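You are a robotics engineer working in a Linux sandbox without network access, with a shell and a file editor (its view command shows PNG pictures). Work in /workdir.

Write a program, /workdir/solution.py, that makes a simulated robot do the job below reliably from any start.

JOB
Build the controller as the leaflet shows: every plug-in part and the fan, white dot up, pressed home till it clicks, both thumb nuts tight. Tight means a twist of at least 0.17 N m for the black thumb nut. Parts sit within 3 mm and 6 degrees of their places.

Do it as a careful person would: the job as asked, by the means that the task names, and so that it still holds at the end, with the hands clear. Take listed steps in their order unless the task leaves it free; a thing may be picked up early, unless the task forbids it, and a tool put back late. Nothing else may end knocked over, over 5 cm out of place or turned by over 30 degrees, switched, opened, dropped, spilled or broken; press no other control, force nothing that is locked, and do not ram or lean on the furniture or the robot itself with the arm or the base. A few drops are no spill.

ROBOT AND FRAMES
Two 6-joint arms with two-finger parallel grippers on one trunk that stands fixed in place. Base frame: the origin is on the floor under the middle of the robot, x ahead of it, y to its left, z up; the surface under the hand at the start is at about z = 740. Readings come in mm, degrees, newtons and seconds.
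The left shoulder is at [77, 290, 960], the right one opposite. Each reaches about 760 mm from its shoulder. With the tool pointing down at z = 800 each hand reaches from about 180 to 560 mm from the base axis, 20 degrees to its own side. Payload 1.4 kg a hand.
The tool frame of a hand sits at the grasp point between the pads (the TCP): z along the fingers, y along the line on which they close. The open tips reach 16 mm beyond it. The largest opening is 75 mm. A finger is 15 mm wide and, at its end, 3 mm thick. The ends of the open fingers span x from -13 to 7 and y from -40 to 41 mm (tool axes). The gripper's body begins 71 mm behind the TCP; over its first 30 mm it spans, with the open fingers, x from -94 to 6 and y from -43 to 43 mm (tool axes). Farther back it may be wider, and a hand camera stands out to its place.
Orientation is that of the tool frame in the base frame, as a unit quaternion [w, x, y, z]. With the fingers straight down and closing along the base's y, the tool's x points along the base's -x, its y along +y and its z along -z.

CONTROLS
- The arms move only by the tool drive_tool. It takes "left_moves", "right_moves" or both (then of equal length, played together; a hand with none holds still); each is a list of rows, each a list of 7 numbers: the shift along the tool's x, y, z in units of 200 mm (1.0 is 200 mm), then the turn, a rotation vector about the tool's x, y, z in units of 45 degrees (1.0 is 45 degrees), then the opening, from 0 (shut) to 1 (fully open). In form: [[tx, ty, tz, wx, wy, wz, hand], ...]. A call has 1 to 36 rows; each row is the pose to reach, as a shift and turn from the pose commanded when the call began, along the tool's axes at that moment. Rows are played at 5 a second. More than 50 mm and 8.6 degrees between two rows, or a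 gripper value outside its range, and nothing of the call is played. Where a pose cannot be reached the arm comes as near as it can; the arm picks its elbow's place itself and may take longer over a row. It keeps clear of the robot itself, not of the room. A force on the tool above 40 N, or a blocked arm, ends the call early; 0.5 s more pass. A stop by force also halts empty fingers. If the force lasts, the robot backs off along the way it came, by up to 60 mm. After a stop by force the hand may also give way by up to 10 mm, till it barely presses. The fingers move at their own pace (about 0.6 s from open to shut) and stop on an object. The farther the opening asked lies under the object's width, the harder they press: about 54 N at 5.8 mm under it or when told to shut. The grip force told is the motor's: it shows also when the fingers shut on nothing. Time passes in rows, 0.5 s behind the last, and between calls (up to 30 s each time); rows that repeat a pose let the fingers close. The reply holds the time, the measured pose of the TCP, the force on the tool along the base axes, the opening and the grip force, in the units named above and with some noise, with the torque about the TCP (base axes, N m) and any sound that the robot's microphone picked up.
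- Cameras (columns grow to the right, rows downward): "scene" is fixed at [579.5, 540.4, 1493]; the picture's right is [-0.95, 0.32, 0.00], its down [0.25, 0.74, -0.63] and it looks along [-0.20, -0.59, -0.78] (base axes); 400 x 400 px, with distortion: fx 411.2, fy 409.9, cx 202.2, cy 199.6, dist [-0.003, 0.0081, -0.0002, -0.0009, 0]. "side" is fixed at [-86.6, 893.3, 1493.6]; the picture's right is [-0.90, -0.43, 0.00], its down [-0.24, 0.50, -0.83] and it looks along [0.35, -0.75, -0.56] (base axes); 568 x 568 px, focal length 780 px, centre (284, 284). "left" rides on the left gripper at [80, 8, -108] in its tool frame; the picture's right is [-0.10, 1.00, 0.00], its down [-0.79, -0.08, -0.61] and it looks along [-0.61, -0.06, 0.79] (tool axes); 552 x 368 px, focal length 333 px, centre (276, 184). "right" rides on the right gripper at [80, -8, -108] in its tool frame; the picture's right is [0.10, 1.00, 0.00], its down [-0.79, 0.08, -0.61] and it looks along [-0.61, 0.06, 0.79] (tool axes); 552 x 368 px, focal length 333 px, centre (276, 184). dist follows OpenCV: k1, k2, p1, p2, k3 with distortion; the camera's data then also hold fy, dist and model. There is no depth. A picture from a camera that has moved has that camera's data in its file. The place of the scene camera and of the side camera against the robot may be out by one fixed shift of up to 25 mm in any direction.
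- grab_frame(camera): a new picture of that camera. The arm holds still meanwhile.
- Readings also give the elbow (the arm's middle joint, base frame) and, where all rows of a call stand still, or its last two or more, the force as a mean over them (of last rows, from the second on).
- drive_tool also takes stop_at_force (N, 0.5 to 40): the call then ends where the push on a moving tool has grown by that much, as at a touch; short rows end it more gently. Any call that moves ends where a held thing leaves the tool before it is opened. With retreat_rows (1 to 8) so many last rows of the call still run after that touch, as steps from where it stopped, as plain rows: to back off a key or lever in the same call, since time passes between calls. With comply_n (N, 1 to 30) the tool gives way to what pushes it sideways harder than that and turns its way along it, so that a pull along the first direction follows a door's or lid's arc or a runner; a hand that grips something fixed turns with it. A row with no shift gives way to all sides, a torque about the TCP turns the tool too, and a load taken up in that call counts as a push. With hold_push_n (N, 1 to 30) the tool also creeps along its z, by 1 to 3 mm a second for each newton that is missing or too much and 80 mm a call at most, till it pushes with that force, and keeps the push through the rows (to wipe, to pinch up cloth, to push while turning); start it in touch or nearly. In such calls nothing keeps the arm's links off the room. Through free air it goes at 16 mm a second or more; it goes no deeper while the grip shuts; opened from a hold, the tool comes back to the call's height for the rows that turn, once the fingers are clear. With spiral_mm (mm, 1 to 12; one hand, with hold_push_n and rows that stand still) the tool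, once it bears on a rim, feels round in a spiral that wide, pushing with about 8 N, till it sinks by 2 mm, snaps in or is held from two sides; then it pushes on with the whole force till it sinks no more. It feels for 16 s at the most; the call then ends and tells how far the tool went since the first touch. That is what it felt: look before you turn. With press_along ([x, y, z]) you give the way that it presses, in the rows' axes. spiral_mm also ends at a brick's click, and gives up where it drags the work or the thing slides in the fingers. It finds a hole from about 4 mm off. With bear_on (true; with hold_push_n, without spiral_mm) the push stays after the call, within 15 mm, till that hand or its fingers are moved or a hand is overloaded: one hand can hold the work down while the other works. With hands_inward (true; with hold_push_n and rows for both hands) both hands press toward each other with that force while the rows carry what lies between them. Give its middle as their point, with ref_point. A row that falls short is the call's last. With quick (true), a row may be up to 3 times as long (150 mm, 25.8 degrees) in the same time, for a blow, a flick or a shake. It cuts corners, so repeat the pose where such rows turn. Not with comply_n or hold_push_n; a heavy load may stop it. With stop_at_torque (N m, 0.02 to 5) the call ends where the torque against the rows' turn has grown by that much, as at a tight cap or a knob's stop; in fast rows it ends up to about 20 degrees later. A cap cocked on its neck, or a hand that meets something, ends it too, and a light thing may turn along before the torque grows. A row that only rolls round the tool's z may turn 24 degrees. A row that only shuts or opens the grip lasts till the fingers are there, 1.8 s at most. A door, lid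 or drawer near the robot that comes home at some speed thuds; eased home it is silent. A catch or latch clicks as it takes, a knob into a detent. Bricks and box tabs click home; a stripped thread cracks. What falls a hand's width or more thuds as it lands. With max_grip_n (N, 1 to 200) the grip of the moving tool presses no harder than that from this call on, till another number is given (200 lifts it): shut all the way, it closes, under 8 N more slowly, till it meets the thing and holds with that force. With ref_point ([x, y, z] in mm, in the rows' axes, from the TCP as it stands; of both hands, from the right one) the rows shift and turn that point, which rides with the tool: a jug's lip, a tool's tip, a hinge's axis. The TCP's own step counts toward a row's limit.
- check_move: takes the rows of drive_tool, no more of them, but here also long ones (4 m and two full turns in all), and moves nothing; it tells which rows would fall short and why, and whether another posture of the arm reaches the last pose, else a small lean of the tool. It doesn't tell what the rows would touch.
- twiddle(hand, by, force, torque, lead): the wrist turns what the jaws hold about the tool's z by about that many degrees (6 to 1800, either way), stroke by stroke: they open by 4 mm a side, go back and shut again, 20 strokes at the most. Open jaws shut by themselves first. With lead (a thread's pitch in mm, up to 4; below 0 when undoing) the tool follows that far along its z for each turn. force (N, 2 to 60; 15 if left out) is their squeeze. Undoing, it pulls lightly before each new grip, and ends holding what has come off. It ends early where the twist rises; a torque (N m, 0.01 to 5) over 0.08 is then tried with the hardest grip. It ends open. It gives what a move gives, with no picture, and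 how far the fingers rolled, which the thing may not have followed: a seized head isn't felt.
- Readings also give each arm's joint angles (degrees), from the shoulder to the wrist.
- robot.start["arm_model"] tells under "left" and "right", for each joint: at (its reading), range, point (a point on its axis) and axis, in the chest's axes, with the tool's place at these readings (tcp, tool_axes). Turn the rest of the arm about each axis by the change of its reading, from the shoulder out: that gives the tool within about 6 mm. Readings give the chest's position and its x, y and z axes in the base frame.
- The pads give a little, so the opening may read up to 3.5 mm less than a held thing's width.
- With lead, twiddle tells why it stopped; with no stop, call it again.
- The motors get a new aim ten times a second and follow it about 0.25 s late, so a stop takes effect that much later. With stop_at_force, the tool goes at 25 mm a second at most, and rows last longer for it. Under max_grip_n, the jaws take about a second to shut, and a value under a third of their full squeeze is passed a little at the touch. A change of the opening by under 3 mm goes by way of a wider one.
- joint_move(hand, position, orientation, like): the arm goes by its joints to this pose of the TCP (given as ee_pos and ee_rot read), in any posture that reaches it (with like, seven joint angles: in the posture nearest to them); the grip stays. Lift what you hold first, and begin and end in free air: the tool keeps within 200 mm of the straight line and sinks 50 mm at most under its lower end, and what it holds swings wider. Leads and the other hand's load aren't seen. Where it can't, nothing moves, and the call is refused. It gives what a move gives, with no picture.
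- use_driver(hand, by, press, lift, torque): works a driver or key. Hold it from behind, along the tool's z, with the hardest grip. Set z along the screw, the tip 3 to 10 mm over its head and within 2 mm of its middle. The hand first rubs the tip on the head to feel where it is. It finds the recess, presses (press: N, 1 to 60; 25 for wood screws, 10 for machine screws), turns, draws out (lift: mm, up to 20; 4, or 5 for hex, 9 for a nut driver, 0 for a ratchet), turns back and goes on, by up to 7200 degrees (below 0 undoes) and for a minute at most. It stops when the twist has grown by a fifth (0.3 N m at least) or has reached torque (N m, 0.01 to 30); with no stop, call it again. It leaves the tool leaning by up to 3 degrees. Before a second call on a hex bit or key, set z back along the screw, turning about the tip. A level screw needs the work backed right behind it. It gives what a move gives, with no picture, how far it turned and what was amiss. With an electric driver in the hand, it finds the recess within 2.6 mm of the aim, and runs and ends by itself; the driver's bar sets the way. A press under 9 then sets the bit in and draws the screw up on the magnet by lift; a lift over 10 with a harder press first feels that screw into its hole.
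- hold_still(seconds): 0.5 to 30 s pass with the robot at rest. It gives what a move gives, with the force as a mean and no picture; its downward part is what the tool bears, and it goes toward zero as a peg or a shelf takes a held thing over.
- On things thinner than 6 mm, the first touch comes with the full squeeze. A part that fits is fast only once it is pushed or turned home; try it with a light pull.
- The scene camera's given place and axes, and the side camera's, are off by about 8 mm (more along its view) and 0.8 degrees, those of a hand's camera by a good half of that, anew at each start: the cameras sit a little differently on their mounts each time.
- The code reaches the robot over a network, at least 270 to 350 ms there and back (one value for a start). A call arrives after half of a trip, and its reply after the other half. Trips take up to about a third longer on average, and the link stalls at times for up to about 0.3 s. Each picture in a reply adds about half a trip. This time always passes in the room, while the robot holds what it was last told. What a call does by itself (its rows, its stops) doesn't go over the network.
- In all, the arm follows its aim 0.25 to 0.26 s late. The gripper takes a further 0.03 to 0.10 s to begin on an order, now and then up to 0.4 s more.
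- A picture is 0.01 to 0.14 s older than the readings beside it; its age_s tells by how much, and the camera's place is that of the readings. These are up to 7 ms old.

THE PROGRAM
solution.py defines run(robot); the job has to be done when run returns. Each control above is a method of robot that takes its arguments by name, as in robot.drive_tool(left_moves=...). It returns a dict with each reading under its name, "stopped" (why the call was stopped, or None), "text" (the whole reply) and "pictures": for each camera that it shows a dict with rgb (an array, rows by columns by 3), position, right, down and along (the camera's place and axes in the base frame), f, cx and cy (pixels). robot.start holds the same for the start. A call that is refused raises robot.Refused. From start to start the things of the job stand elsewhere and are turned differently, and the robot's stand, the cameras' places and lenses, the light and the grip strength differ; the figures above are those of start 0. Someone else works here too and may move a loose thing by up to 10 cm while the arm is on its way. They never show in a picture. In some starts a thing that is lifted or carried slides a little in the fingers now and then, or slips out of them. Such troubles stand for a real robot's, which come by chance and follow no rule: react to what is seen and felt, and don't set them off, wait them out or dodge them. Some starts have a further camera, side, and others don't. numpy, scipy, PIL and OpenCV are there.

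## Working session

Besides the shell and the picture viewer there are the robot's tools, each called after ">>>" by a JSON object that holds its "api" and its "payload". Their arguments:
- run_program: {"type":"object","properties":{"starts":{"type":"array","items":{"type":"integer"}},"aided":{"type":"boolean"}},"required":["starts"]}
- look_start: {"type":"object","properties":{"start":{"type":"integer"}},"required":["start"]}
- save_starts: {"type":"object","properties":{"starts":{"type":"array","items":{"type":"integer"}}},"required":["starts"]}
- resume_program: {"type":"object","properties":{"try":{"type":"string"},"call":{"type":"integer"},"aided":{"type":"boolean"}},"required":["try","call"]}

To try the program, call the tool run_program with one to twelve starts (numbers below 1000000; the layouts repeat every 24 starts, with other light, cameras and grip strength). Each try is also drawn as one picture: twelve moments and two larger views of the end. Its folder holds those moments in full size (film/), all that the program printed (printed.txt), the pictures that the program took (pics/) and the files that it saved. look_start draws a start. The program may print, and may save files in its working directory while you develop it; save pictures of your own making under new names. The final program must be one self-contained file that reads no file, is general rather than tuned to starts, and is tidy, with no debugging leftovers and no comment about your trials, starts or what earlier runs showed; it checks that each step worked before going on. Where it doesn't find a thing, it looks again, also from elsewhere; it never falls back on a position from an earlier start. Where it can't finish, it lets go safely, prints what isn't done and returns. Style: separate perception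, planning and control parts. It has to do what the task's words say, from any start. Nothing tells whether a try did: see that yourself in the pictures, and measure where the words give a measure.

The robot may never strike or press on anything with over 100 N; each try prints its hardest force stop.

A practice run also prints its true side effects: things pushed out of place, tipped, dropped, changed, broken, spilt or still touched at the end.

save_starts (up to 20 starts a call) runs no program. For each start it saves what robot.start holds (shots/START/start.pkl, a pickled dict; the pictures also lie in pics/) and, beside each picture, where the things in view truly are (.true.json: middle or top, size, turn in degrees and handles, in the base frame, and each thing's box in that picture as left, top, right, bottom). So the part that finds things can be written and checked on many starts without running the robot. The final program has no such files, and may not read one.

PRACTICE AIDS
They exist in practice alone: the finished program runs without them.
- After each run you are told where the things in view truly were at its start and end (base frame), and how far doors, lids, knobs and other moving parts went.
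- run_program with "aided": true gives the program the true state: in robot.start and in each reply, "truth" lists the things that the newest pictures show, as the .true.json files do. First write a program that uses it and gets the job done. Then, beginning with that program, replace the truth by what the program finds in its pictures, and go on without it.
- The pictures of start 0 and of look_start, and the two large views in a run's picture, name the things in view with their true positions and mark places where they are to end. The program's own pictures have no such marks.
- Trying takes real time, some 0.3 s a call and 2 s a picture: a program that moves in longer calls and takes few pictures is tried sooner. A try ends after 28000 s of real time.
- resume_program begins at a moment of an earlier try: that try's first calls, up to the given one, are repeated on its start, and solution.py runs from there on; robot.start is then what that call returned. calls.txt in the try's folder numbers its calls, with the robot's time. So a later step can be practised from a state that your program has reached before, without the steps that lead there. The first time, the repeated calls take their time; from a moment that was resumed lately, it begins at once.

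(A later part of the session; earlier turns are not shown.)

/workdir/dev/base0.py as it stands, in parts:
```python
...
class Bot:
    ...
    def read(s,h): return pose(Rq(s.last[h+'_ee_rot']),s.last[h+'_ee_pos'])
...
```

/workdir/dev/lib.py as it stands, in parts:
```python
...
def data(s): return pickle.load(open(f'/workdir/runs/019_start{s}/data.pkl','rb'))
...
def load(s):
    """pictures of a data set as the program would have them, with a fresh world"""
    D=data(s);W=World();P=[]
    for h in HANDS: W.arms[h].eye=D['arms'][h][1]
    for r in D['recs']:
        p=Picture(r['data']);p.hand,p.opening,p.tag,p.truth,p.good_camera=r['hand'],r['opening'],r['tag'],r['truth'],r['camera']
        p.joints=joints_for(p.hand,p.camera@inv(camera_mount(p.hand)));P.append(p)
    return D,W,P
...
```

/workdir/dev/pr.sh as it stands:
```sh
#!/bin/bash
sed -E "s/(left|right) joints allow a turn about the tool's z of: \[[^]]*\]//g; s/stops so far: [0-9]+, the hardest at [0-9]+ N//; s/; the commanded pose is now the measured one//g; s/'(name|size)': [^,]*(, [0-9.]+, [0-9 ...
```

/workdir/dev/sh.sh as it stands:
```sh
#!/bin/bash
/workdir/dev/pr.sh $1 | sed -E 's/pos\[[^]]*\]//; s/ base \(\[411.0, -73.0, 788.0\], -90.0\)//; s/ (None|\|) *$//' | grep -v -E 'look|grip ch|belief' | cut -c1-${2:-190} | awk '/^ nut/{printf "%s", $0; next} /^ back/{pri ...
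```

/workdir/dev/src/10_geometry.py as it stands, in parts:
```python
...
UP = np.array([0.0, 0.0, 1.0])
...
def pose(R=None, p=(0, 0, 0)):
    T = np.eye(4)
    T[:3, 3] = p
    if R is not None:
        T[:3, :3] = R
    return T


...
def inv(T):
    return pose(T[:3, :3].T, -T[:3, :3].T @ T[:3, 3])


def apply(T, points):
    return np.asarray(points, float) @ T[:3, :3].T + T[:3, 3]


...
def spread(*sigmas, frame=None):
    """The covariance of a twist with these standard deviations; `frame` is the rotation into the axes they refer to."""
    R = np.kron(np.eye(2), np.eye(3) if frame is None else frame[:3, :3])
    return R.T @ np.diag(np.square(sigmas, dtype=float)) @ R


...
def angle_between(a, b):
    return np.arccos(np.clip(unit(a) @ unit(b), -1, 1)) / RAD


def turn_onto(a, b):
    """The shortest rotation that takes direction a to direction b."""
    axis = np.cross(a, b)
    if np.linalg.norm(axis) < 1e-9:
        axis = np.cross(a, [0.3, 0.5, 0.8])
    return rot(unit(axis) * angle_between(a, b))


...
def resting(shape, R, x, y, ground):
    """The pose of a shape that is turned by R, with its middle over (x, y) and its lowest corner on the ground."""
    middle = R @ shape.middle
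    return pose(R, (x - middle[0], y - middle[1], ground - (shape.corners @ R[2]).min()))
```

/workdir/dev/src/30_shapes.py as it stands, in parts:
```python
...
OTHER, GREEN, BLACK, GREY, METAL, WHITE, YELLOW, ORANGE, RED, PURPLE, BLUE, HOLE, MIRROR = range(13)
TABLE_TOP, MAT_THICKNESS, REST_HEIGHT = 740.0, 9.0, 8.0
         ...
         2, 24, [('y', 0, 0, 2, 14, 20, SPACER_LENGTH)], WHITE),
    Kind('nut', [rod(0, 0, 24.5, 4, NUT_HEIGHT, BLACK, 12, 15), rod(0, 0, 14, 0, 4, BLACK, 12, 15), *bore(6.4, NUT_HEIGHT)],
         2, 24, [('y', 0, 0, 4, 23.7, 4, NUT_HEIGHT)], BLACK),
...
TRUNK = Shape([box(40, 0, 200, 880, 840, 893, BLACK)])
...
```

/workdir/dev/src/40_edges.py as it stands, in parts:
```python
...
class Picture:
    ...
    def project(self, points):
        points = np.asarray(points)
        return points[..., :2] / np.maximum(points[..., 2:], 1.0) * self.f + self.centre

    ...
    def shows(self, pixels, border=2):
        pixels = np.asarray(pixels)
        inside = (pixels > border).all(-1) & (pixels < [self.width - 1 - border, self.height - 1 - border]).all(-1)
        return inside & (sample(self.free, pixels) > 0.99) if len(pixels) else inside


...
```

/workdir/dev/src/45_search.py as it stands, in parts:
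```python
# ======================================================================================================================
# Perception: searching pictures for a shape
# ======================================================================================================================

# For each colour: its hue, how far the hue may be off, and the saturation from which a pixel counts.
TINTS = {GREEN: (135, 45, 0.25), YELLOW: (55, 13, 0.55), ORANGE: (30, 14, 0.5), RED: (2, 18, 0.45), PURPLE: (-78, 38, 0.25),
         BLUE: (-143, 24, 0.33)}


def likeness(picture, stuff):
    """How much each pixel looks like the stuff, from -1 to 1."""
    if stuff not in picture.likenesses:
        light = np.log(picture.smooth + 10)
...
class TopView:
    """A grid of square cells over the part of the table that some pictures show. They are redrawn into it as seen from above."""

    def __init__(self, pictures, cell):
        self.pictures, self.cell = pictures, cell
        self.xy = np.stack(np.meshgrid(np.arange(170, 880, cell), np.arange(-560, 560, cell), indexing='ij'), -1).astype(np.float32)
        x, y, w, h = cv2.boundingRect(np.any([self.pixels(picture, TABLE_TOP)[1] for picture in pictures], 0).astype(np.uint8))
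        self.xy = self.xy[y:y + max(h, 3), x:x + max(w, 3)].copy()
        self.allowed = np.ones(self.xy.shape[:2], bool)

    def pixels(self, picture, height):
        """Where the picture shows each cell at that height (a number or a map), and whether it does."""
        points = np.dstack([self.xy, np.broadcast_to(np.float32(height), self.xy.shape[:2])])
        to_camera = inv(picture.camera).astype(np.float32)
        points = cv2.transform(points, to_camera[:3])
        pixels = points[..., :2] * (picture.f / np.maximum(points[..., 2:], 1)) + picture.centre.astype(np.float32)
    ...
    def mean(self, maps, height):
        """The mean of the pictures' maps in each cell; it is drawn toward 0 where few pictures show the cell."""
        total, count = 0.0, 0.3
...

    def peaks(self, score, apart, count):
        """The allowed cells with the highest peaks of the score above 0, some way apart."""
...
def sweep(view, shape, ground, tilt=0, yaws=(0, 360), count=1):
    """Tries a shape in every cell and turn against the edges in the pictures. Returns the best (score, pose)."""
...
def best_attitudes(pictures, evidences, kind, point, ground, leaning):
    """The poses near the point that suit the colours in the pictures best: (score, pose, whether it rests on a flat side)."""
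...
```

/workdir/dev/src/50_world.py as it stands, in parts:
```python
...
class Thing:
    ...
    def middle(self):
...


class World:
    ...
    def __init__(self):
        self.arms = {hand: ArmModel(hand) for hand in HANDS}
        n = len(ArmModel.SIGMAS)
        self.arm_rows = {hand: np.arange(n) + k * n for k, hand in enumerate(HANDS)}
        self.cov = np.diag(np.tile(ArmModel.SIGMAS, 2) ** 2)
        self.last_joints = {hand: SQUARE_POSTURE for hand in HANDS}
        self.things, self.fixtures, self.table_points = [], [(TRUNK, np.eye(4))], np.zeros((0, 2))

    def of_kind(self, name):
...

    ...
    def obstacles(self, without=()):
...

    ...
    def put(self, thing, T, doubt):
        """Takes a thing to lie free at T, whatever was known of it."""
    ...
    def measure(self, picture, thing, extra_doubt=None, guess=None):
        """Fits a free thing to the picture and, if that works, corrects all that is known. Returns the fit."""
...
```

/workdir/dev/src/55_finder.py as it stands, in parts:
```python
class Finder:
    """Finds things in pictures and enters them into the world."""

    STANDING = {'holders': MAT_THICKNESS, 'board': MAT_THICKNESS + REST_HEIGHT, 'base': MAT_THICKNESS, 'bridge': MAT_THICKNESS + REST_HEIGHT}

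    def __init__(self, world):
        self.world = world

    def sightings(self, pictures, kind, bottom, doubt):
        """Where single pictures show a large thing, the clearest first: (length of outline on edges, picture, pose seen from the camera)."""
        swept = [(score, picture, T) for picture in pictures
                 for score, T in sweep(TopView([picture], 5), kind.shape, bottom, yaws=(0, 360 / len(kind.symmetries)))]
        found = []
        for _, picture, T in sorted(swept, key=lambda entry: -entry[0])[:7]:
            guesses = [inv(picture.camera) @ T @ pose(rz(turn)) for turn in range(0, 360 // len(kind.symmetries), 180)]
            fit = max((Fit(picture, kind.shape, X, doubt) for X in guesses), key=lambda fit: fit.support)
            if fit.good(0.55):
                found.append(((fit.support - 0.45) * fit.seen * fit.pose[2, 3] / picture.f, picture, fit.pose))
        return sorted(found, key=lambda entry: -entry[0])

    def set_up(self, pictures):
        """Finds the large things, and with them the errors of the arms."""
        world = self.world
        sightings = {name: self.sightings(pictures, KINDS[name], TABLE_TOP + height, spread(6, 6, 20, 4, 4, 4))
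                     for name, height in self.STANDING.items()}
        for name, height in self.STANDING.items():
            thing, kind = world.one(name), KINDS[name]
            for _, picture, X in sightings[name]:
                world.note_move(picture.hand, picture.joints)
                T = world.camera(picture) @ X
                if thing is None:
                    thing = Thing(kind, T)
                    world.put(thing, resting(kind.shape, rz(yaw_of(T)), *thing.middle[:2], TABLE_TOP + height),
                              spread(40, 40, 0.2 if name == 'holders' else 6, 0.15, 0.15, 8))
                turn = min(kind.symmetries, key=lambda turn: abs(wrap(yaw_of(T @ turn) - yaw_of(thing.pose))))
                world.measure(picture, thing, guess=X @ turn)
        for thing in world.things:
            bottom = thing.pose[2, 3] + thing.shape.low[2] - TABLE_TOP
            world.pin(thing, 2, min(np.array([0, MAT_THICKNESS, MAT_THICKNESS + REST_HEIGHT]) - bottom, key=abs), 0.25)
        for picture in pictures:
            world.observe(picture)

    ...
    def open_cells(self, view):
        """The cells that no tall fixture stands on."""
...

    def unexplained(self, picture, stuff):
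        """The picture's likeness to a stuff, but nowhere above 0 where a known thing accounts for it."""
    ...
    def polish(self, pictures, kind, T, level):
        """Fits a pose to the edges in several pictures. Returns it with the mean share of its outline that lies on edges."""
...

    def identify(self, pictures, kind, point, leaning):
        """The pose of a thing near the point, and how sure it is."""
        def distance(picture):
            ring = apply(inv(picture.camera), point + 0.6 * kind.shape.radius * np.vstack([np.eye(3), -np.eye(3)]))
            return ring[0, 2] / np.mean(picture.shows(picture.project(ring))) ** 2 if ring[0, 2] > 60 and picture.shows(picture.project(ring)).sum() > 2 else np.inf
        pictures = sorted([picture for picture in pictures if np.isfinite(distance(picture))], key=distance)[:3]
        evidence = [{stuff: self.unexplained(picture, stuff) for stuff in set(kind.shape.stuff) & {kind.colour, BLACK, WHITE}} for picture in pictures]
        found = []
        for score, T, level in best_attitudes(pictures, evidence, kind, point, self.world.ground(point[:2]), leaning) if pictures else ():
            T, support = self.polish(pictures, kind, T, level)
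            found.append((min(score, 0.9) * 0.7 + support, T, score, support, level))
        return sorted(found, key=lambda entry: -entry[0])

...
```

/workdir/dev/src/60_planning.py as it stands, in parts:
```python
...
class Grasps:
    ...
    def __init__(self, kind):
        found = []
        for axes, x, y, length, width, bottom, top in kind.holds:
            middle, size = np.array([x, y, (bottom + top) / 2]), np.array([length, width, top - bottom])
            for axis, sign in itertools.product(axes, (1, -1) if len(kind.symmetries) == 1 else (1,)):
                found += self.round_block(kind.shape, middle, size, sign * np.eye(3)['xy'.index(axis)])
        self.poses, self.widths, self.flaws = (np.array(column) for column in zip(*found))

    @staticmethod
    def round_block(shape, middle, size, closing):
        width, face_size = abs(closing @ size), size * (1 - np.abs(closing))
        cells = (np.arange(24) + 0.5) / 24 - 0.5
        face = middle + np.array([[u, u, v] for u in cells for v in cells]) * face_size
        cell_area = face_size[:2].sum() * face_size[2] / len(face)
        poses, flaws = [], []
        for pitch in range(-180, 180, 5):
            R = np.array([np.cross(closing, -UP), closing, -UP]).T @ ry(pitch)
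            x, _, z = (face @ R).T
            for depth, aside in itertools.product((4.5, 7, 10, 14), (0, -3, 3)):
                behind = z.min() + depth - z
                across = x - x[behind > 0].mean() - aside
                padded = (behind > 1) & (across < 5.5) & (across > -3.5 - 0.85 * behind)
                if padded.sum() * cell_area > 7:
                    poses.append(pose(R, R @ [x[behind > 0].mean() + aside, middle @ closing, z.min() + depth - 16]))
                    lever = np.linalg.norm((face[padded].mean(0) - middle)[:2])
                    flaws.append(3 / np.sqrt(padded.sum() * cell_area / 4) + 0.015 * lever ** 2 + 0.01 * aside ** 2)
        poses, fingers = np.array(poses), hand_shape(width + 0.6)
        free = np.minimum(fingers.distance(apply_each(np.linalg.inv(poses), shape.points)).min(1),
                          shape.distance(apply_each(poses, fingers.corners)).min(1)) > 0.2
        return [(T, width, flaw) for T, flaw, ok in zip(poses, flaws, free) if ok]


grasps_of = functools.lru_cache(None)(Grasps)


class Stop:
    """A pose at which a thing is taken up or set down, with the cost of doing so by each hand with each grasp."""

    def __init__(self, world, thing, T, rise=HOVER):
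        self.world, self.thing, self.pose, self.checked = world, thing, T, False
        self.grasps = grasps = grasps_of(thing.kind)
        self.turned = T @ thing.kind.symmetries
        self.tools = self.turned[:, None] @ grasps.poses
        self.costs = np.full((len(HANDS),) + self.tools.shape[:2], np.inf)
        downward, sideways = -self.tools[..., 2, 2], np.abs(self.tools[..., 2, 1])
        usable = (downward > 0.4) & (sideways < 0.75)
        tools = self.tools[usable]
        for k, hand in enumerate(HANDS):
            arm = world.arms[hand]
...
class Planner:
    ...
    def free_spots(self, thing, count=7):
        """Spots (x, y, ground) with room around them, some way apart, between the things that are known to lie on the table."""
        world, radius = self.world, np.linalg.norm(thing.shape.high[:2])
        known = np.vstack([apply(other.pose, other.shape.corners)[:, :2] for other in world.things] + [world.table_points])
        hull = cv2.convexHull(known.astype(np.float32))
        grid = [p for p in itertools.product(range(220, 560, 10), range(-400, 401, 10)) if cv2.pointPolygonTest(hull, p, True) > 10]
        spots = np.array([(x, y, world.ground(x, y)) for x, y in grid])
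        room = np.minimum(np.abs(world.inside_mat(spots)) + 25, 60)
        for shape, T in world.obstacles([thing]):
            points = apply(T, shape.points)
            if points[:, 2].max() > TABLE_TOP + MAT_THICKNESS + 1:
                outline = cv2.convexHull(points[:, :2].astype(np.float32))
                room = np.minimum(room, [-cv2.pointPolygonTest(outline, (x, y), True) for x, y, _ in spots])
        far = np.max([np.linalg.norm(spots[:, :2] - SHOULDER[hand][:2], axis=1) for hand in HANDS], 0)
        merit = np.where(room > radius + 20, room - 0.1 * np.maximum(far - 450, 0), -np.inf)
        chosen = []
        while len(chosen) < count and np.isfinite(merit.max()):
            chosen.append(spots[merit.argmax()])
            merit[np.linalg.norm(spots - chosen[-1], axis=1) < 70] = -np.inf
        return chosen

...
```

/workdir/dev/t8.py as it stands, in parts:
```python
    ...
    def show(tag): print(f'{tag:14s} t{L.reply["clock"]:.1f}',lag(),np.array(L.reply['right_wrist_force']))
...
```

```bash
cd /workdir/dev; cat tr0.py; for f in t6.py t8.py t9.py; do echo "--- $f"; cut -c1-260 $f | head -40; done; sed -n '55,100p' t5.py | cut -c1-260
```

```text
def resume0(robot):
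    s=Job.__new__(Job);s.world=W=World();s.link=Link(robot);s.planner=Planner(W)
    s.link.call('hold_still',seconds=0.5)
    s.hands={h:Hand(s.link,W,h) for h in HANDS};s.truth=None
    E={'left':([-1.6,-3.18,4.67,-.19,.03,.04],'0.28 0.16 -0.08 -1.2 1.01 1.79 0 0 0 0 0 0 -3.79 0.53 -1.21 0.09 -0.65 -0.01 0.38 0.14 -0.12 0.05 -0.18 -0.05'),
       'right':([1.14,-.49,2.39,-.14,.03,.13],'0.54 0.8 -0.42 1.62 2.22 -0.5 0 0 0 0 0 0 3.89 2.01 -0.75 0.16 -0.39 0.02 -1.59 -0.04 -0.63 0.19 0.11 -0.01')}
    for h,(e,r) in E.items():
        W.arms[h].eye=camera_mount(h)@untwist(np.array(e));W.arms[h].errors=np.array(r.split(),float);s.hands[h].opening=s.hands[h].width
    W.cov*=0.05
    T=robot.grab_frame(camera='scene')['truth']
    truth_world(W,[x for x in T if kind_of(x) not in('board','bridge','spacer')])
    base=W.one('base');P=flat(551-40,-105+237,749,-90);W.put(Thing(KINDS['holders'],P),P,spread(2,2,.01,.01,.01,1))
    for n,seat in(('board',shift(0,0,10.8)),('bridge',shift(0,6,57.8))):
        W.put(Thing(KINDS[n],base.pose@seat),base.pose@seat,spread(.7,.7,.3,.1,.1,.4))
    return s
--- t6.py
def run(robot):
    s=Job(robot);W=s.world;truth_world(W,robot.start['truth']);s.survey()
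    base,board=W.one('base'),W.one('board');seat=shift(0,0,10.8)
    tr=s.planner.transfer(board,base.pose@seat,68);hand=s.pick(tr)
    tool=s.hover(hand,board,lambda:base.pose@seat,66,tr.leave)
    def sink(hand,th,goal,force=3,amp=1.6,yaw=.9,free=42):
        for k in range(8):
            P=hand.pose@th.grip;t=np.arange(1,15)+14*k;c=P[:3,3]
            fade=np.minimum(1,(14-np.arange(1,15))/2)
            moves=[shift(*f*amp*np.array([np.sin(u*1.1),np.sin(u*.73)]))@about(rz(f*yaw*np.sin(u*.45)),c) for u,f in zip(t,fade)]
            hand.push(force,moves);s.report('wiggle',hand,th,goal)
            h=(hand.pose@th.grip)[2,3]-goal[2,3]
            if h<free: break
        if h>3:
            hand.line(shift(0,0,-h+1)@hand.pose,5,stop_at_force=14);s.report('slide',hand,th,goal)
        hand.push(4);s.report('push',hand,th,goal)
    for off in((1.5,0,0),(0,0,.7),(0,1,-.7),(0,0,0)):
        print('-- off',off);G=base.pose@seat;D=G@flat(off[0],off[1],0,off[2])@inv(G)
        hand.line(D@tool(66));hand.settle(D@tool(66),.6);s.report('at',hand,board,G)
        ok=sink(hand,board,G)
        if off!=(0,0,0):
            hand.line(shift(0,0,70-((hand.pose@board.grip)[2,3]-G[2,3]))@hand.pose,8);s.report('up',hand,board,G);s.look(hand,'up');print(s.true('base',0),s.true('board',0))
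    s.release(hand,tr);W.put(board,base.pose@seat,spread(1,1,.3,.2,.2,.5));s.look(hand,'after');print(twist(inv(base.pose@seat)@board.pose),s.true('board',0))
    left={n:W.of_kind(n) for n in KINDS}
    def mount(n,place,rise,height,up=False):
        th=left[n].pop();goal=lambda:base.pose@place;tr=s.planner.transfer(th,goal(),rise,up);print('==',n,tr.hand,tr.final)
        hand=s.pick(tr);tool=s.hover(hand,th,goal,height,tr.leave);return th,goal()@tr.leave,hand,tr
    def leave(th,G,hand,tr,up=HOVER):
        s.release(hand,tr,up);W.put(th,G,spread(1,1,2,1,1,2));s.look(hand,'after');print('  seated',twist(inv(G)@th.pose),s.true(th.kind.name,th.middle));W.attach(th,base,inv(base.pose)@th.pose)
    for x,y in POSTS:
        th,G,hand,tr=mount('spacer',shift(x,y,10.8),68,65);sink(hand,th,G,yaw=0);leave(th,G,hand,tr)
    th,G,hand,tr=mount('bridge',shift(0,6,57.8),25,21);sink(hand,th,G,free=1);leave(th,G,hand,tr)
    for k,(x,y) in enumerate(POSTS):
        th,G,hand,tr=mount('nut',shift(x,y,57.8),25,18,True)
        hand.push(5,spiral_mm=2) if k else hand.push(4,[np.eye(4)]*10)
        s.report('on',hand,th,G)
        for j in range(8):
            r=s.link.call('twiddle',hand=hand.name,by=360 if j==0 else 1080,force=15,torque=0.3,lead=1.0);hand.aim=hand.reading;s.report('twiddle',hand,th,G)
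            hand.opening=hand.width
            if r['stopped']: break
--- t8.py
def run(robot):
    W=World();L=Link(robot);h=Hand(L,W,'right');P=Planner(W)
    print(L.reply['text'][-600:])
    def lag(): return (h.reading[:3,3]-h.aim[:3,3])
    def show(tag): print(f'{tag:14s} t{L.reply["clock"]:.1f}',lag(),np.array(L.reply['right_wrist_force']))
    for X in([420,-160,900],[585,-367,880]):
        T=pose(rz(-20)@DOWN,X);h.follow(P.route('right',h.joints,joints_for('right',T),75));show('go')
        for k in range(2): L.call('hold_still',seconds=.5);show(' hold')
        for dz,n in((-26,2),(-14,2),(-2,1),(-1,1),(2,1),(2,1),(-4,1),(4,1),(-4,4),(40,2)):
            A=h.aim;h.play([shift(0,0,dz*(k+1)/n)@A for k in range(n)]);show(f'dz {dz}/{n}')
            L.call('hold_still',seconds=.5);show(' hold')
        L.call('hold_still',seconds=3);show(' hold3')
        for dx in(1,1,1,-1,-1,-1,-1):
            h.play([shift(dx,dx,0)@h.aim]*2);show(f'dxy {dx}')
--- t9.py
def run(robot):
    for k in range(30):
        r=robot.drive_tool(right_moves=[[0,0,0,0,0,2.5/45,0]]+[[0,0,0,0,0,5/45,0]]*5)
        print(k,r['right_ft_torque'],r['right_grip_width'],r['stopped'],'heard' in r['text'] and r['text'].split('heard')[1][:30],end=' ')
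        if k%3==0: print([(x['yaw']) for x in robot.grab_frame(camera='scene')['truth'] if 'nut' in x['name'] or 'base' in x['name']],end='')
        print()
        if k==12 or k==24:
            robot.drive_tool(right_moves=[[0,0,0,0,0,0,.46]]*2+[[0,0,0,0,0,-6*j/45,.46] for j in range(1,11)]);robot.drive_tool(right_moves=[[0,0,0,0,0,0,0]])
        print('  '+tag,twist(inv(goal)@hand.pose@th.grip),brief(s.link.reply,hand.name))
    def release(s,hand,tr,up=HOVER):
        hand.set_opening(tr.width+2*FINGER_PLAY);hand.line(raised(hand.pose,up))
def run(robot):
    s=Job(robot);W=s.world;truth_world(W,robot.start['truth']);s.survey()
    base,board=W.one('base'),W.one('board');seat=shift(0,0,10.8)
    tr=s.planner.transfer(board,base.pose@seat,68);hand=s.pick(tr)
    tool=s.hover(hand,board,lambda:base.pose@seat,66,tr.leave)
    for h in(63,61,59,57,55):
        hand.line(tool(h));s.report(f'h{h}',hand,board,base.pose@seat)
    if (hand.pose@board.grip)[2,3]-(base.pose@seat)[2,3]<57 and hand.link.reply[hand.name+'_wrist_force'][2]<6:
        hand.line(tool(2),5,stop_at_force=15);s.report('slid',hand,board,base.pose@seat)
    else:
        hand.line(tool(64));hand.push(-UP,10,spiral_mm=4);s.report('spiral',hand,board,base.pose@seat)
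    hand.push(-UP,8);s.report('push',hand,board,base.pose@seat)
    s.release(hand,tr);W.put(board,base.pose@seat,spread(1,1,.3,.2,.2,.5));s.look(hand,'after');print(twist(inv(base.pose@seat)@board.pose),s.true('board',0))
    left={n:W.of_kind(n) for n in KINDS}
    for k,(n,x,y) in enumerate(SOCKETS):
        th=left[n].pop();goal=lambda:board.pose@shift(x,y,0);tr=s.planner.transfer(th,goal(),30);print('==',n,tr.hand,tr.final)
        if not tr.final: continue
        hand=s.pick(tr);tool=s.hover(hand,th,goal,11,tr.leave)
        if k%2==0:
            for h in(8,6,4,2,0,-2,-4,-6):
                hand.line(tool(h));s.report(f'h{h}',hand,th,goal()@tr.leave)
                if 'click' in s.link.reply['text']: break
        else:
            hand.line(tool(8));hand.push(-UP,25,spiral_mm=3);s.report('spiral',hand,th,goal()@tr.leave)
        s.release(hand,tr);W.put(th,goal(),spread(1,1,2,1,1,2));s.look(hand,'after');print('  seated',twist(inv(goal())@th.pose),s.true(n,th.middle));W.attach(th,board,shift(x,y,0))
```

```bash
cd /workdir; dev/sh.sh 013_start7 170 | sed -n 1,70p; python3 - <<'E'
import pickle
D=pickle.load(open('/workdir/runs/019_start26/data.pkl','rb'))
print(D['start'].keys()); print(D['start']['text'][:1500])
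E
```

```text
_force: [0.0, 0.8, -0.5]
left_ft_torque: [0.01, 0.02, -0.01]
left_grip_width: 75.0
left_finger_force: 0.0
left_joint angles: [30.3, 14.5, 0.0, 91.3, 74.0, 90.3, 30.1]
left_elbow: [133.9, 257.1, 1216.0]
right_ee_pos: [294.8, -156.4, 1015.4]
right_ee_rot: [-0.001, -0.002, 1.0, 0.002]
right_wrist_force: [-0.3, 0.4, -0.2]
right_ft_torque: [-0.02, -0.04, 0.0]
right_grip_width: 75.0
right_finger_force: 0.1
right_joint angles: [27.2, 9.6, 0.0, 86.1, 84.3, 89.8, 27.0]
right_elbow: [117.3, -271.0, 1219.8]
chest position: [0.0, -0.1, 960.0]
chest axes: [[1.0, 0.0, 0.0], [0.0, 1.0, 0.0], [0.0, 0.0, 1.0]]
go t1.7 [-0.7 -1.8 2.7] [-1.7 -1.4 -0.5]
 hold t3.1 [ 0.1 -1.6 2.4] [-1.4 0.3 -0.3]
 hold t4.4 [ 0.2 -1.5 2.4] [-2.6 -1.2 -0.5]
dz -26/2 t5.6 [ 0.9 -0.7 3.4] [-0.3 -1.2 0.7]
 hold t6.9 [ 0.2 -1.1 2.6] [-0.1 -0.1 0.2]
dz -14/2 t8.2 [ 0.3 -0.8 2.7] [ 0.5 -0.1 0.7]
 hold t9.5 [ 0. -0.8 2.3] [ 0.8 -0.1 1.3]
dz -2/1 t10.5 [-0.2 -1.1 2.5] [0.8 0.3 0.5]
 hold t11.8 [-0.3 -1.2 2.4] [-0.6 0.4 0.8]
dz -1/1 t12.9 [-0.8 -1.3 1.6] [ 0.3 -1. 1. ]
 hold t14.2 [-0.9 -1.4 1.6] [ 1. -0.5 0.4]
dz 2/1 t15.2 [ 0.2 -0.8 0.7] [-2.2 0.2 -0.2]
 hold t16.5 [ 0.3 -0.8 0.6] [-0.6 1.1 0.2]
dz 2/1 t17.6 [ 0.6 -1. -0.6] [-1.2 -1.4 0.1]
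 hold t18.9 [ 0.6 -1. -0.6] [-0.9 -1. -0.1]
dz -4/1 t19.9 [ 0.2 -0.5 1.6] [-0.9 0. 0.9]
 hold t21.2 [ 0.1 -0.6 1.6] [ 0.3 -0.2 0.3]
dz 4/1 t22.2 [-0.1 -0.8 -1.3] [ 0.5 -0.3 -0.5]
 hold t23.6 [-0.2 -0.6 -1.2] [0.1 0.3 0. ]
dz -4/4 t25.2 [-0.2 -0.6 1.3] [-0.4 0.8 0.9]
 hold t26.5 [-0.3 -0.7 1.3] [-0.2 -0.7 1.3]
dz 40/2 t27.7 [-0.5 -1.3 -2.3] [-0.7 -0.4 -0.7]
 hold t29.1 [-0.3 -1.3 -2.2] [ 0.1 0.5 -0.7]
 hold3 t32.9 [-0.2 -1.2 -1.9] [0.7 0.4 0.2]
dxy 1 t34.1 [-0.1 -0.9 -0.4] [-1.6 0.2 -1.1]
dxy 1 t35.3 [ 0.3 -0.8 0. ] [-2.3 -0.7 0.8]
dxy 1 t36.6 [ 0.7 -1.1 0.8] [ 0.9 -0.6 0.8]
dxy -1 t37.8 [-0.2 -0.5 -0.5] [0.9 0.3 1. ]
dxy -1 t39.0 [ 0.3 -0.4 -0.4] [2.2 0.2 0.5]
dxy -1 t40.2 [-1. -0.5 -1.3] [ 1.8 0.7 -0.2]
dxy -1 t41.5 [-1. -0.5 -1.4] [1.2 1.7 0.8]
go t43.7 [-6.7 0.6 -0.71] [ 0. -0.1 0.3]
 hold t45.0 [-2.9 -0.5 0.19] [ 2.2 0.3 -1.1]
 hold t46.4 [-2.4 -0.5 0.29] [ 1.4 -1.1 -0.7]
dz -26/2 t47.6 [ 2.6 -1.6 4.59] [-3.3 0.1 -0.2]
 hold t48.9 [-0.6 -1.2 1.49] [-2.8 -0.1 -0.4]
dz -14/2 t50.1 [-0.3 -1.1 3.59] [-1.7 -0.4 0.2]
 hold t51.5 [-0.3 -1.1 3.39] [-2.3 0.2 1. ]
dz -2/1 t52.5 [-0.5 -1.2 1.59] [-1.8 0.2 -0.3]
 hold t53.8 [-0.5 -1.2 1.69] [-0.7 0.8 0.6]
dz -1/1 t54.8 [ 0.1 -1. 1.79] [-0.8 0.3 -0.3]
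 hold t56.2 [ 0.1 -1. 1.59] [-0.8 1. 0.5]
dz 2/1 t57.2 [ 0.9 -1.3 0.29] [1.2 0.3 0.4]
 hold t58.5 [ 0.8 -1.2 0.09] [ 0.4 -0.6 -0.8]
dz 2/1 t59.5 [ 0.4 -1.3 -1.21] [-0.1 -1.2 -0.5]
 hold t60.9 [ 0.5 -1.3 -1.21] [-1.5 0.3 -0.6]
dz -4/1 t61.9 [-0.4 -0.7 0.39] [-0.2 -0.1 -0.6]
 hold t63.2 [-0.3 -0.7 0.49] [-0.5 0.4 0. ]
dz 4/1 t64.2 [-0.1 -0.5 -2.01] [ 0.4 -0.2 0.2]
 hold t65.5 [-0. -0.5 -1.91] [-0.5 0.7 0.1]
dz -4/4 t67.2 [ 0.7 -0.9 0.89] [ 1.4 0.1 -0.4]
 hold t68.5 [ 0.5 -0.9 0.69] [ 0.5 -0.3 0.1]
dz 40/2 t69.7 [-4.2 -0.3 -2.91] [1.2 0.1 0. ]
dict_keys(['stopped', 'text', 'clock', 'left_ee_pos', 'left_ee_rot', 'left_wrist_force', 'left_ft_torque', 'left_grip_width', 'left_finger_force', 'left_joint angles', 'left_elbow', 'right_ee_pos', 'right_ee_rot', 'right_wrist_force', 'right_ft_torque', 'right_grip_width', 'right_finger_force', 'right_joint angles', 'right_elbow', 'chest position', 'chest axes', 'truth', 'pictures', 'arm_model'])
clock: 0.0
left_ee_pos: [270.6, 38.1, 996.2]
left_ee_rot: [0.001, 0.003, 1.0, 0.003]
left_wrist_force: [-0.1, -0.1, 0.0]
left_ft_torque: [-0.01, -0.02, 0.0]
left_grip_width: 75.0
left_finger_force: 0.1
left_joint angles: [46.0, 21.3, 0.0, 75.5, 83.4, 90.3, 45.6]
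left_elbow: [139.8, 217.0, 1205.9]
right_ee_pos: [327.7, -220.2, 1000.9]
right_ee_rot: [0.0, -0.002, 1.0, 0.003]
right_wrist_force: [0.2, 1.2, 0.1]
right_ft_torque: [-0.02, 0.01, 0.0]
right_grip_width: 75.0
right_finger_force: 0.0
right_joint angles: [14.3, 10.9, 0.0, 87.8, 81.2, 89.8, 14.1]
right_elbow: [128.0, -282.9, 1219.0]
chest position: [-0.1, 0.0, 959.9]
chest axes: [[1.0, 0.0, 0.0], [0.0, 1.0, 0.0], [0.0, 0.0, 1.0]]
```

```bash
cd /workdir; grep -h -o "heard[^|]*" runs/01[0-8]*/printed.txt | cut -c1-70 | sort | uniq -c | sort -rn | head; grep -h "left the tool" runs/0*/printed.txt | cut -c1-420 | head -5; grep -h -o "out of reach.\{0,200\}" runs/0*/printed.txt runs/019*/log.txt | head -3; grep -h -o ".\{0,200\}robot's body.\{0,100\}" runs/019*/log.txt | head -3
```

```text
      1 heard: snap stopped in row 5 (right hand): it sank and bears again, or
GO 413.07355749616084 t397 pos[439.8 207.6 816.1] F[0.5 1.1 0.1] T[0.04 0.   0.  ] w0.0 g41.6 stopped in row 1 (left hand): the held thing left the tool; the commanded pose is now the measured one | left joints allow a turn about the tool's z of: [60.0, -180.0] stops so far: 1, the hardest at 42 N stopped in row 1 (left hand): the held thing left the tool; the commanded pose is now the measured one
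  stroke 7 z8.7 [  -1.15   -0.68   11.26    0.23    0.29 -157.25] t657 pos[ 415.6 -164.   842.8] F[0.3 0.7 3.2] T[ 0.02 -0.02  0.02] w0.0 g41.8 stopped in row 5 (right hand): the held thing left the tool; the commanded pose is now the measured one | right joints allow a turn about the tool's z of: [210.0, -30.0] stopped in row 5 (right hand): the held thing left the tool; the commanded pose is now the measured one
  stroke 10 z8.4 [   1.33   -4.53    9.16    0.16    0.69 -134.21] t1020 pos[407.4  23.1 843.2] F[0.2 0.2 0.4] T[ 0.   -0.03  0.  ] w0.0 g41.8 stopped in row 4 (right hand): the held thing left the tool; the commanded pose is now the measured one | right joints allow a turn about the tool's z of: [210.0, -30.0] stopped in row 4 (right hand): the held thing left the tool; the commanded pose is now the measured one
out of reach, approached as far as the arm can: row 6 (row 6: joint 4 at its end (1 is at the shoulder); short by 12.0 mm and 1.0 degrees) left joints allow a turn about the tool's z of: [50.0, -60.0]
out of reach, approached as far as the arm can: row 2 (row 2: joint 4 at its end (1 is at the shoulder); short by 34.0 mm and 2.0 degrees) left joints allow a turn about the tool's z of: [100.0, -100.0]
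out of reach, approached as far as the arm can: row 1 (row 1: joint 4 at its end (1 is at the shoulder); short by 23.0 mm and 2.0 degrees) left joints allow a turn about the tool's z of: [110.0, -110.0]
GO 50.7234869475237 t81 pos[275.2  39.4 802.8] F[-0.1 -0.9 -0.3] T[0.02 0.02 0.  ] w0.0 g44.9 None | right hand out of reach, approached as far as the arm can: row 9 (row 9: the arm would meet the robot's body; short by 1.0 mm and 3.0 degrees) right joints allow a turn about the tool's z of: [180.0, 0.0]
9.868708986404943 t76 pos[282.3  30.3 816.8] F[-1.2 -1.4  0.1] T[ 0.   -0.01 -0.02] w0.0 g40.2 None | right hand out of reach, approached as far as the arm can: row 11 (row 11: the arm would meet the robot's body; short by 2.0 mm and 4.0 degrees) right joints allow a turn about the tool's z of: [200.0, 0.0]
```

```bash
cd /workdir; sed -i 's/rod(0, 0, 24.5, 4, NUT_HEIGHT/rod(0, 0, 24.9, 4, NUT_HEIGHT/' dev/src/30_shapes.py; ls /tmp/setup*.pkl | wc -l; python3 dev/d5.py 26 30 32 33 34 36 42 43 45 46 > /tmp/d5.txt; python3 - <<'E'
import re,collections
T=collections.defaultdict(list);X=collections.defaultdict(list)
for l in open('/tmp/d5.txt'):
    m=re.match(r'(\d+) (\w+) (EXTRA)? ?(-?[\d.]+)\+(-?[\d.]+)\((\d+)',l)
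    if m: (T if int(m[6])<8 else X)[m[2]].append((float(m[4]),float(m[5])))
for k in T: print(k,'true: low score',sorted(T[k])[:4],'low support',sorted(T[k],key=lambda x:x[1])[:4],'\n    false',sorted(X[k],key=lambda x:-x[0]*.7-x[1])[:7])
E
grep -E "spacer|MISS" /tmp/d5.txt
```

```text
10
fan true: low score [(0.65, 0.95), (0.74, 0.96), (0.88, 0.95), (0.88, 0.96)] low support [(0.95, 0.63), (0.9, 0.95), (0.88, 0.95), (0.65, 0.95)] 
    false [(0.86, 0.37), (0.89, 0.29), (0.83, 0.27), (0.84, 0.25), (0.67, 0.31)]
nut true: low score [(0.47, 0.92), (0.58, 0.9), (0.67, 0.79), (0.76, 0.89)] low support [(0.67, 0.79), (1.01, 0.87), (0.76, 0.89), (0.58, 0.9)] 
    false [(1.38, 0.1), (1.35, 0.12), (0.64, 0.44), (1.02, 0.14), (0.99, 0.12), (0.47, 0.31), (0.2, 0.38)]
processor true: low score [(0.12, 0.88), (0.17, 0.81), (0.19, 0.79), (0.22, 0.85)] low support [(0.38, 0.42), (0.5, 0.75), (0.19, 0.79), (0.17, 0.81)] 
    false []
driver true: low score [(0.41, 0.63), (0.51, 0.63), (0.58, 0.66), (0.61, 0.85)] low support [(0.51, 0.63), (0.41, 0.63), (0.58, 0.66), (0.7, 0.67)] 
    false []
fuse true: low score [(0.23, 0.83), (0.29, 0.69), (0.41, 0.77), (0.48, 0.71)] low support [(0.83, 0.65), (0.7, 0.68), (0.29, 0.69), (0.48, 0.71)] 
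    false []
relay true: low score [(0.55, 0.77), (0.68, 0.76), (0.69, 0.71), (0.72, 0.77)] low support [(0.69, 0.71), (0.76, 0.72), (0.73, 0.74), (0.68, 0.76)] 
    false []
terminal true: low score [(0.39, 0.84), (0.46, 0.76), (0.46, 0.79), (0.48, 0.92)] low support [(0.76, 0.49), (0.6, 0.69), (0.49, 0.71), (0.68, 0.76)] 
    false []
   spacer 0 0.61+0.47:0 0.61+0.47:1 0.19+0.28:390 0.07+0.07:274 1.2
   spacer 90 0.31+0.24:337 0.28+0.09:620 0.24+0.06:383 0.23+0.16:318 2.5
   spacer 0 0.49+0.52:1 0.38+0.43:2 0.10+0.17:314 0.08+0.18:244 0.9
   spacer 90 0.35+0.50:424 0.34+0.58:145 0.33+0.64:161 0.33+0.55:431 2.2
   spacer 0 0.57+0.46:1 0.51+0.53:1 0.19+0.49:116 0.15+0.13:73 0.8
   spacer 90 0.31+0.61:109 0.29+0.57:36 0.29+0.11:290 0.29+0.43:370 2.1
   spacer 0 0.54+0.35:1 0.41+0.47:1 0.17+0.21:223 0.16+0.07:344 1.0
   spacer 90 0.27+0.07:232 0.27+0.21:143 0.23+0.32:149 0.23+0.00:167 2.3
   spacer 0 0.57+0.51:2 0.35+0.40:1 0.20+0.18:330 0.12+0.18:241 1.1
   spacer 90 0.32+0.41:480 0.31+0.29:463 0.31+0.25:471 0.29+0.36:183 2.3
   spacer 0 0.55+0.42:1 0.54+0.43:1 0.20+0.18:478 0.11+0.52:429 1.0
   spacer 90 0.35+0.30:197 0.27+0.67:157 0.24+0.66:178 0.23+0.39:278 2.2
   spacer 0 0.57+0.69:2 0.55+0.69:1 0.12+0.15:451 0.08+0.19:446 0.8
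   spacer 90 0.26+0.30:303 0.25+0.42:275 0.23+0.90:396 0.23+0.00:313 1.8
43 processor MISSING
   spacer 0 0.60+0.62:0 0.54+0.44:2 0.12+0.21:255 0.07+0.27:184 1.0
   spacer 90 0.32+0.07:264 0.25+0.61:30 0.25+0.47:332 0.24+0.11:286 2.2
   spacer 0 0.61+0.52:1 0.46+0.56:2 0.10+0.08:382 0.08+0.20:365 0.9
   spacer 90 0.29+0.62:344 0.24+0.75:288 0.23+0.60:95 0.23+0.24:360 2.2
   spacer 0 0.55+0.53:0 0.43+0.38:0 0.12+0.22:390 0.08+-0.00:389 0.9
   spacer 90 0.24+0.48:433 0.23+0.43:204 0.22+0.47:167 0.21+0.64:339 2.2
```

```bash
cd /workdir/dev/src; python3 - <<'E'
import re
def sub(f,a,b):
    s=open(f).read();assert s.count(a)==1,(f,a,s.count(a));open(f,'w').write(s.replace(a,b))
sub('45_search.py','''    """A grid of square cells over the part of the table that some pictures show. They are redrawn into it as seen from above."""

    def __init__(self, pictures, cell):
        self.pictures, self.cell = pictures, cell
        self.xy = np.stack(np.meshgrid(np.arange(170, 880, cell), np.arange(-560, 560, cell), indexing='ij'), -1).astype(np.float32)
''','''    """A grid of square cells over the part of the table that some pictures show. They are redrawn into it as seen from above."""

    def __init__(self, pictures, cell, middle=(525, 0), reach=(355, 560)):
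        self.pictures, self.cell = pictures, cell
        axes = [np.arange(at - half, at + half, cell) for at, half in zip(middle, reach)]
        self.xy = np.stack(np.meshgrid(*axes, indexing='ij'), -1).astype(np.float32)
''')
s=open('55_finder.py').read()
head=s[:s.index('    def identify(')].replace('class Finder:','''# ======================================================================================================================
# Perception: finding the things
# ======================================================================================================================

class Sighting:
    """A pose at which pictures may show a thing. From a `merit` of 1 on they show it clearly."""

    def __init__(self, kind, T, merit):
        self.pose, self.middle, self.merit, self.clear = T, apply(T, kind.shape.middle), merit, merit >= 1


class Finder:''').replace('def sightings(self','def single_views(self').replace('self.sightings(','self.single_views(')
open('55_finder.py','w').write(head+'''    @staticmethod
    def closest(pictures, kind, point):
        """The three pictures that show a thing at the point best."""
        rated = []
        for picture in pictures:
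            ring = apply(inv(picture.camera), point + 0.6 * kind.shape.radius * np.vstack([np.eye(3), -np.eye(3)]))
            shown = np.mean(picture.shows(picture.project(ring)))
            if ring[0, 2] > 60 and shown > 0.4:
                rated.append((ring[0, 2] / shown ** 2, picture))
        return [picture for _, picture in sorted(rated, key=lambda entry: entry[0])[:3]]

    def identify(self, pictures, kind, point, leaning):
        """The best sighting of a small thing near the point."""
        pictures, best = self.closest(pictures, kind, point), (-1, resting(kind.shape, np.eye(3), *point[:2], TABLE_TOP), 0)
        if pictures and kind.colour == WHITE:
            return max([Sighting(kind, *best[1:]), *self.tubes(TopView(pictures, 1.2, point[:2], (70, 70)), kind, 1, point)], key=lambda s: s.merit)
        stuffs = set(kind.shape.stuff) & {kind.colour, BLACK, WHITE}
        evidence = [{stuff: self.unexplained(picture, stuff) for stuff in stuffs} for picture in pictures]
        for score, T, level in best_attitudes(pictures, evidence, kind, point, self.world.ground(point[:2]), leaning) if pictures else ():
            T, support = self.polish(pictures, kind, T, level)
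            if 0.7 * min(score, 0.9) + support + 0.03 * level > best[0]:
                best = 0.7 * min(score, 0.9) + support + 0.03 * level, T, min(support / 0.48, 0.6 + 5 * score)
        return Sighting(kind, *best[1:])

    def tubes(self, view, kind, count, point=None):
        """Sightings of a pale tube, standing or lying, by its edges alone."""
        ground, found = self.world.ground(view.xy), []
        for other in self.world.of_kind(kind.name):
            view.allowed &= np.linalg.norm(view.xy - other.middle[:2], axis=2) > 12
        if point is not None:
            view.allowed &= np.linalg.norm(view.xy - point[:2], axis=2) < 25
        for tilt, yaws, needed in ((0, (0, 1), 0.27), (90, (0, 180), 0.42)):
            for score, T in sweep(view, kind.shape, ground, tilt, yaws, count):
                found.append(Sighting(kind, T, score / needed))
        return found

    def spots(self, view, kind, count):
        """Places at which the pictures show the colour of a kind of thing."""
        height = self.world.ground(view.xy) + kind.shape.middle[2]
        colour = view.mean([np.maximum(self.unexplained(picture, kind.colour), 0) for picture in view.pictures], height)
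        size = kind.shape.radius / view.cell
        disc = cv2.getStructuringElement(cv2.MORPH_ELLIPSE, (2 * round(0.7 * size) + 1,) * 2).astype(np.float32)
        inside, around = cv2.filter2D(colour, -1, disc / disc.sum()), cv2.GaussianBlur(colour, (0, 0), 1.3 * size)
        score = cv2.GaussianBlur(inside, (0, 0), 0.2 * size) - 1.3 * around - 0.004
        return [np.r_[view.xy[cell], height[cell]] for cell in view.peaks(score, kind.shape.radius, count)]

    def sightings(self, pictures, kind, leaning=False):
        """Where the pictures may show small things of a kind that are not known yet, the clearest first."""
        view, count = TopView(pictures, 1.5 if kind.colour == WHITE else 2.5), kind.count - len(self.world.of_kind(kind.name)) + 2
        view.allowed = self.open_cells(view) & (view.xy[..., 0] < self.FARTHEST)
        if kind.colour == WHITE:
            found = self.tubes(view, kind, count)
        else:
            found = [self.identify(pictures, kind, point, leaning) for point in self.spots(view, kind, count)]
        found.sort(key=lambda sighting: -sighting.merit)
        return [s for k, s in enumerate(found) if all(np.linalg.norm(s.middle - other.middle) > 0.8 * kind.shape.radius for other in found[:k])]

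    def enter(self, thing, sighting, picture):
        """Puts a small thing into the world, and ties it to the camera that has just seen it."""
        T, shape = sighting.pose, thing.shape
        tilt = angle_between(T[:3, 2], UP)
        if tilt < 8:
            T = pose(turn_onto(T[:3, 2], UP) @ T[:3, :3], T[:3, 3])
            T[:3, 3] += sighting.middle - apply(T, shape.middle)
            ground = float(self.world.ground(sighting.middle[:2]))
            T[2, 3] = ground if abs(T[2, 3] - ground) < 3.5 else T[2, 3]
        doubt = spread(2, 2, 0.5, 0.5, 0.5, 0.01 if thing.kind.round else 4) if tilt < 8 else spread(2, 2, 1.5, 3, 3, 3, frame=T)
        self.world.put(thing, T, doubt)
        if picture:
            self.world.measure(picture, thing)
        return thing
''')
sub('55_finder.py',"""'bridge': MAT_THICKNESS + REST_HEIGHT}
""","""'bridge': MAT_THICKNESS + REST_HEIGHT}
    FARTHEST = 790
""")
sub('60_planning.py',"spots = np.array([(x, y, world.ground(x, y)) for x, y in grid])","spots = np.c_[grid, world.ground(np.array(grid))]")
sub('60_planning.py',"for shape, T in world.obstacles([thing]):\n            points","for shape, T in world.obstacles([thing]) + world.rests:\n            points")
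sub('50_world.py',"self.things, self.fixtures, self.table_points = [], [(TRUNK, np.eye(4))], np.zeros((0, 2))","self.things, self.fixtures, self.rests, self.table_points = [], [(TRUNK, np.eye(4))], [], np.zeros((0, 2))")
E
grep -n "table_points" *.py; grep -h -o ".\{0,100\}snap.\{0,200\}" /workdir/runs/0*/printed.txt /workdir/runs/0*/*.txt | head -3
```

```text
50_world.py:30:        self.things, self.fixtures, self.rests, self.table_points = [], [(TRUNK, np.eye(4))], [], np.zeros((0, 2))
60_planning.py:173:        known = np.vstack([apply(other.pose, other.shape.corners)[:, :2] for other in world.things] + [world.table_points])
    b.go('left',fk('left',q+4*d));b.go('left',T);b.snap('left','repeat')
.01  0.01] w12.8 g54.1 None | left joints allow a turn about the tool's z of: [170.0, -70.0] heard: snap stops so far: 1, the hardest at 42 N
 the tool's z of: [170.0, -70.0] the left tool went since the first touch: [-0.7, 0.3, -5.0] heard: snap stops so far: 1, the hardest at 42 N stopped in row 5 (left hand): it sank and bears again, or is held from two sides; the commanded pose is now the measured one
```

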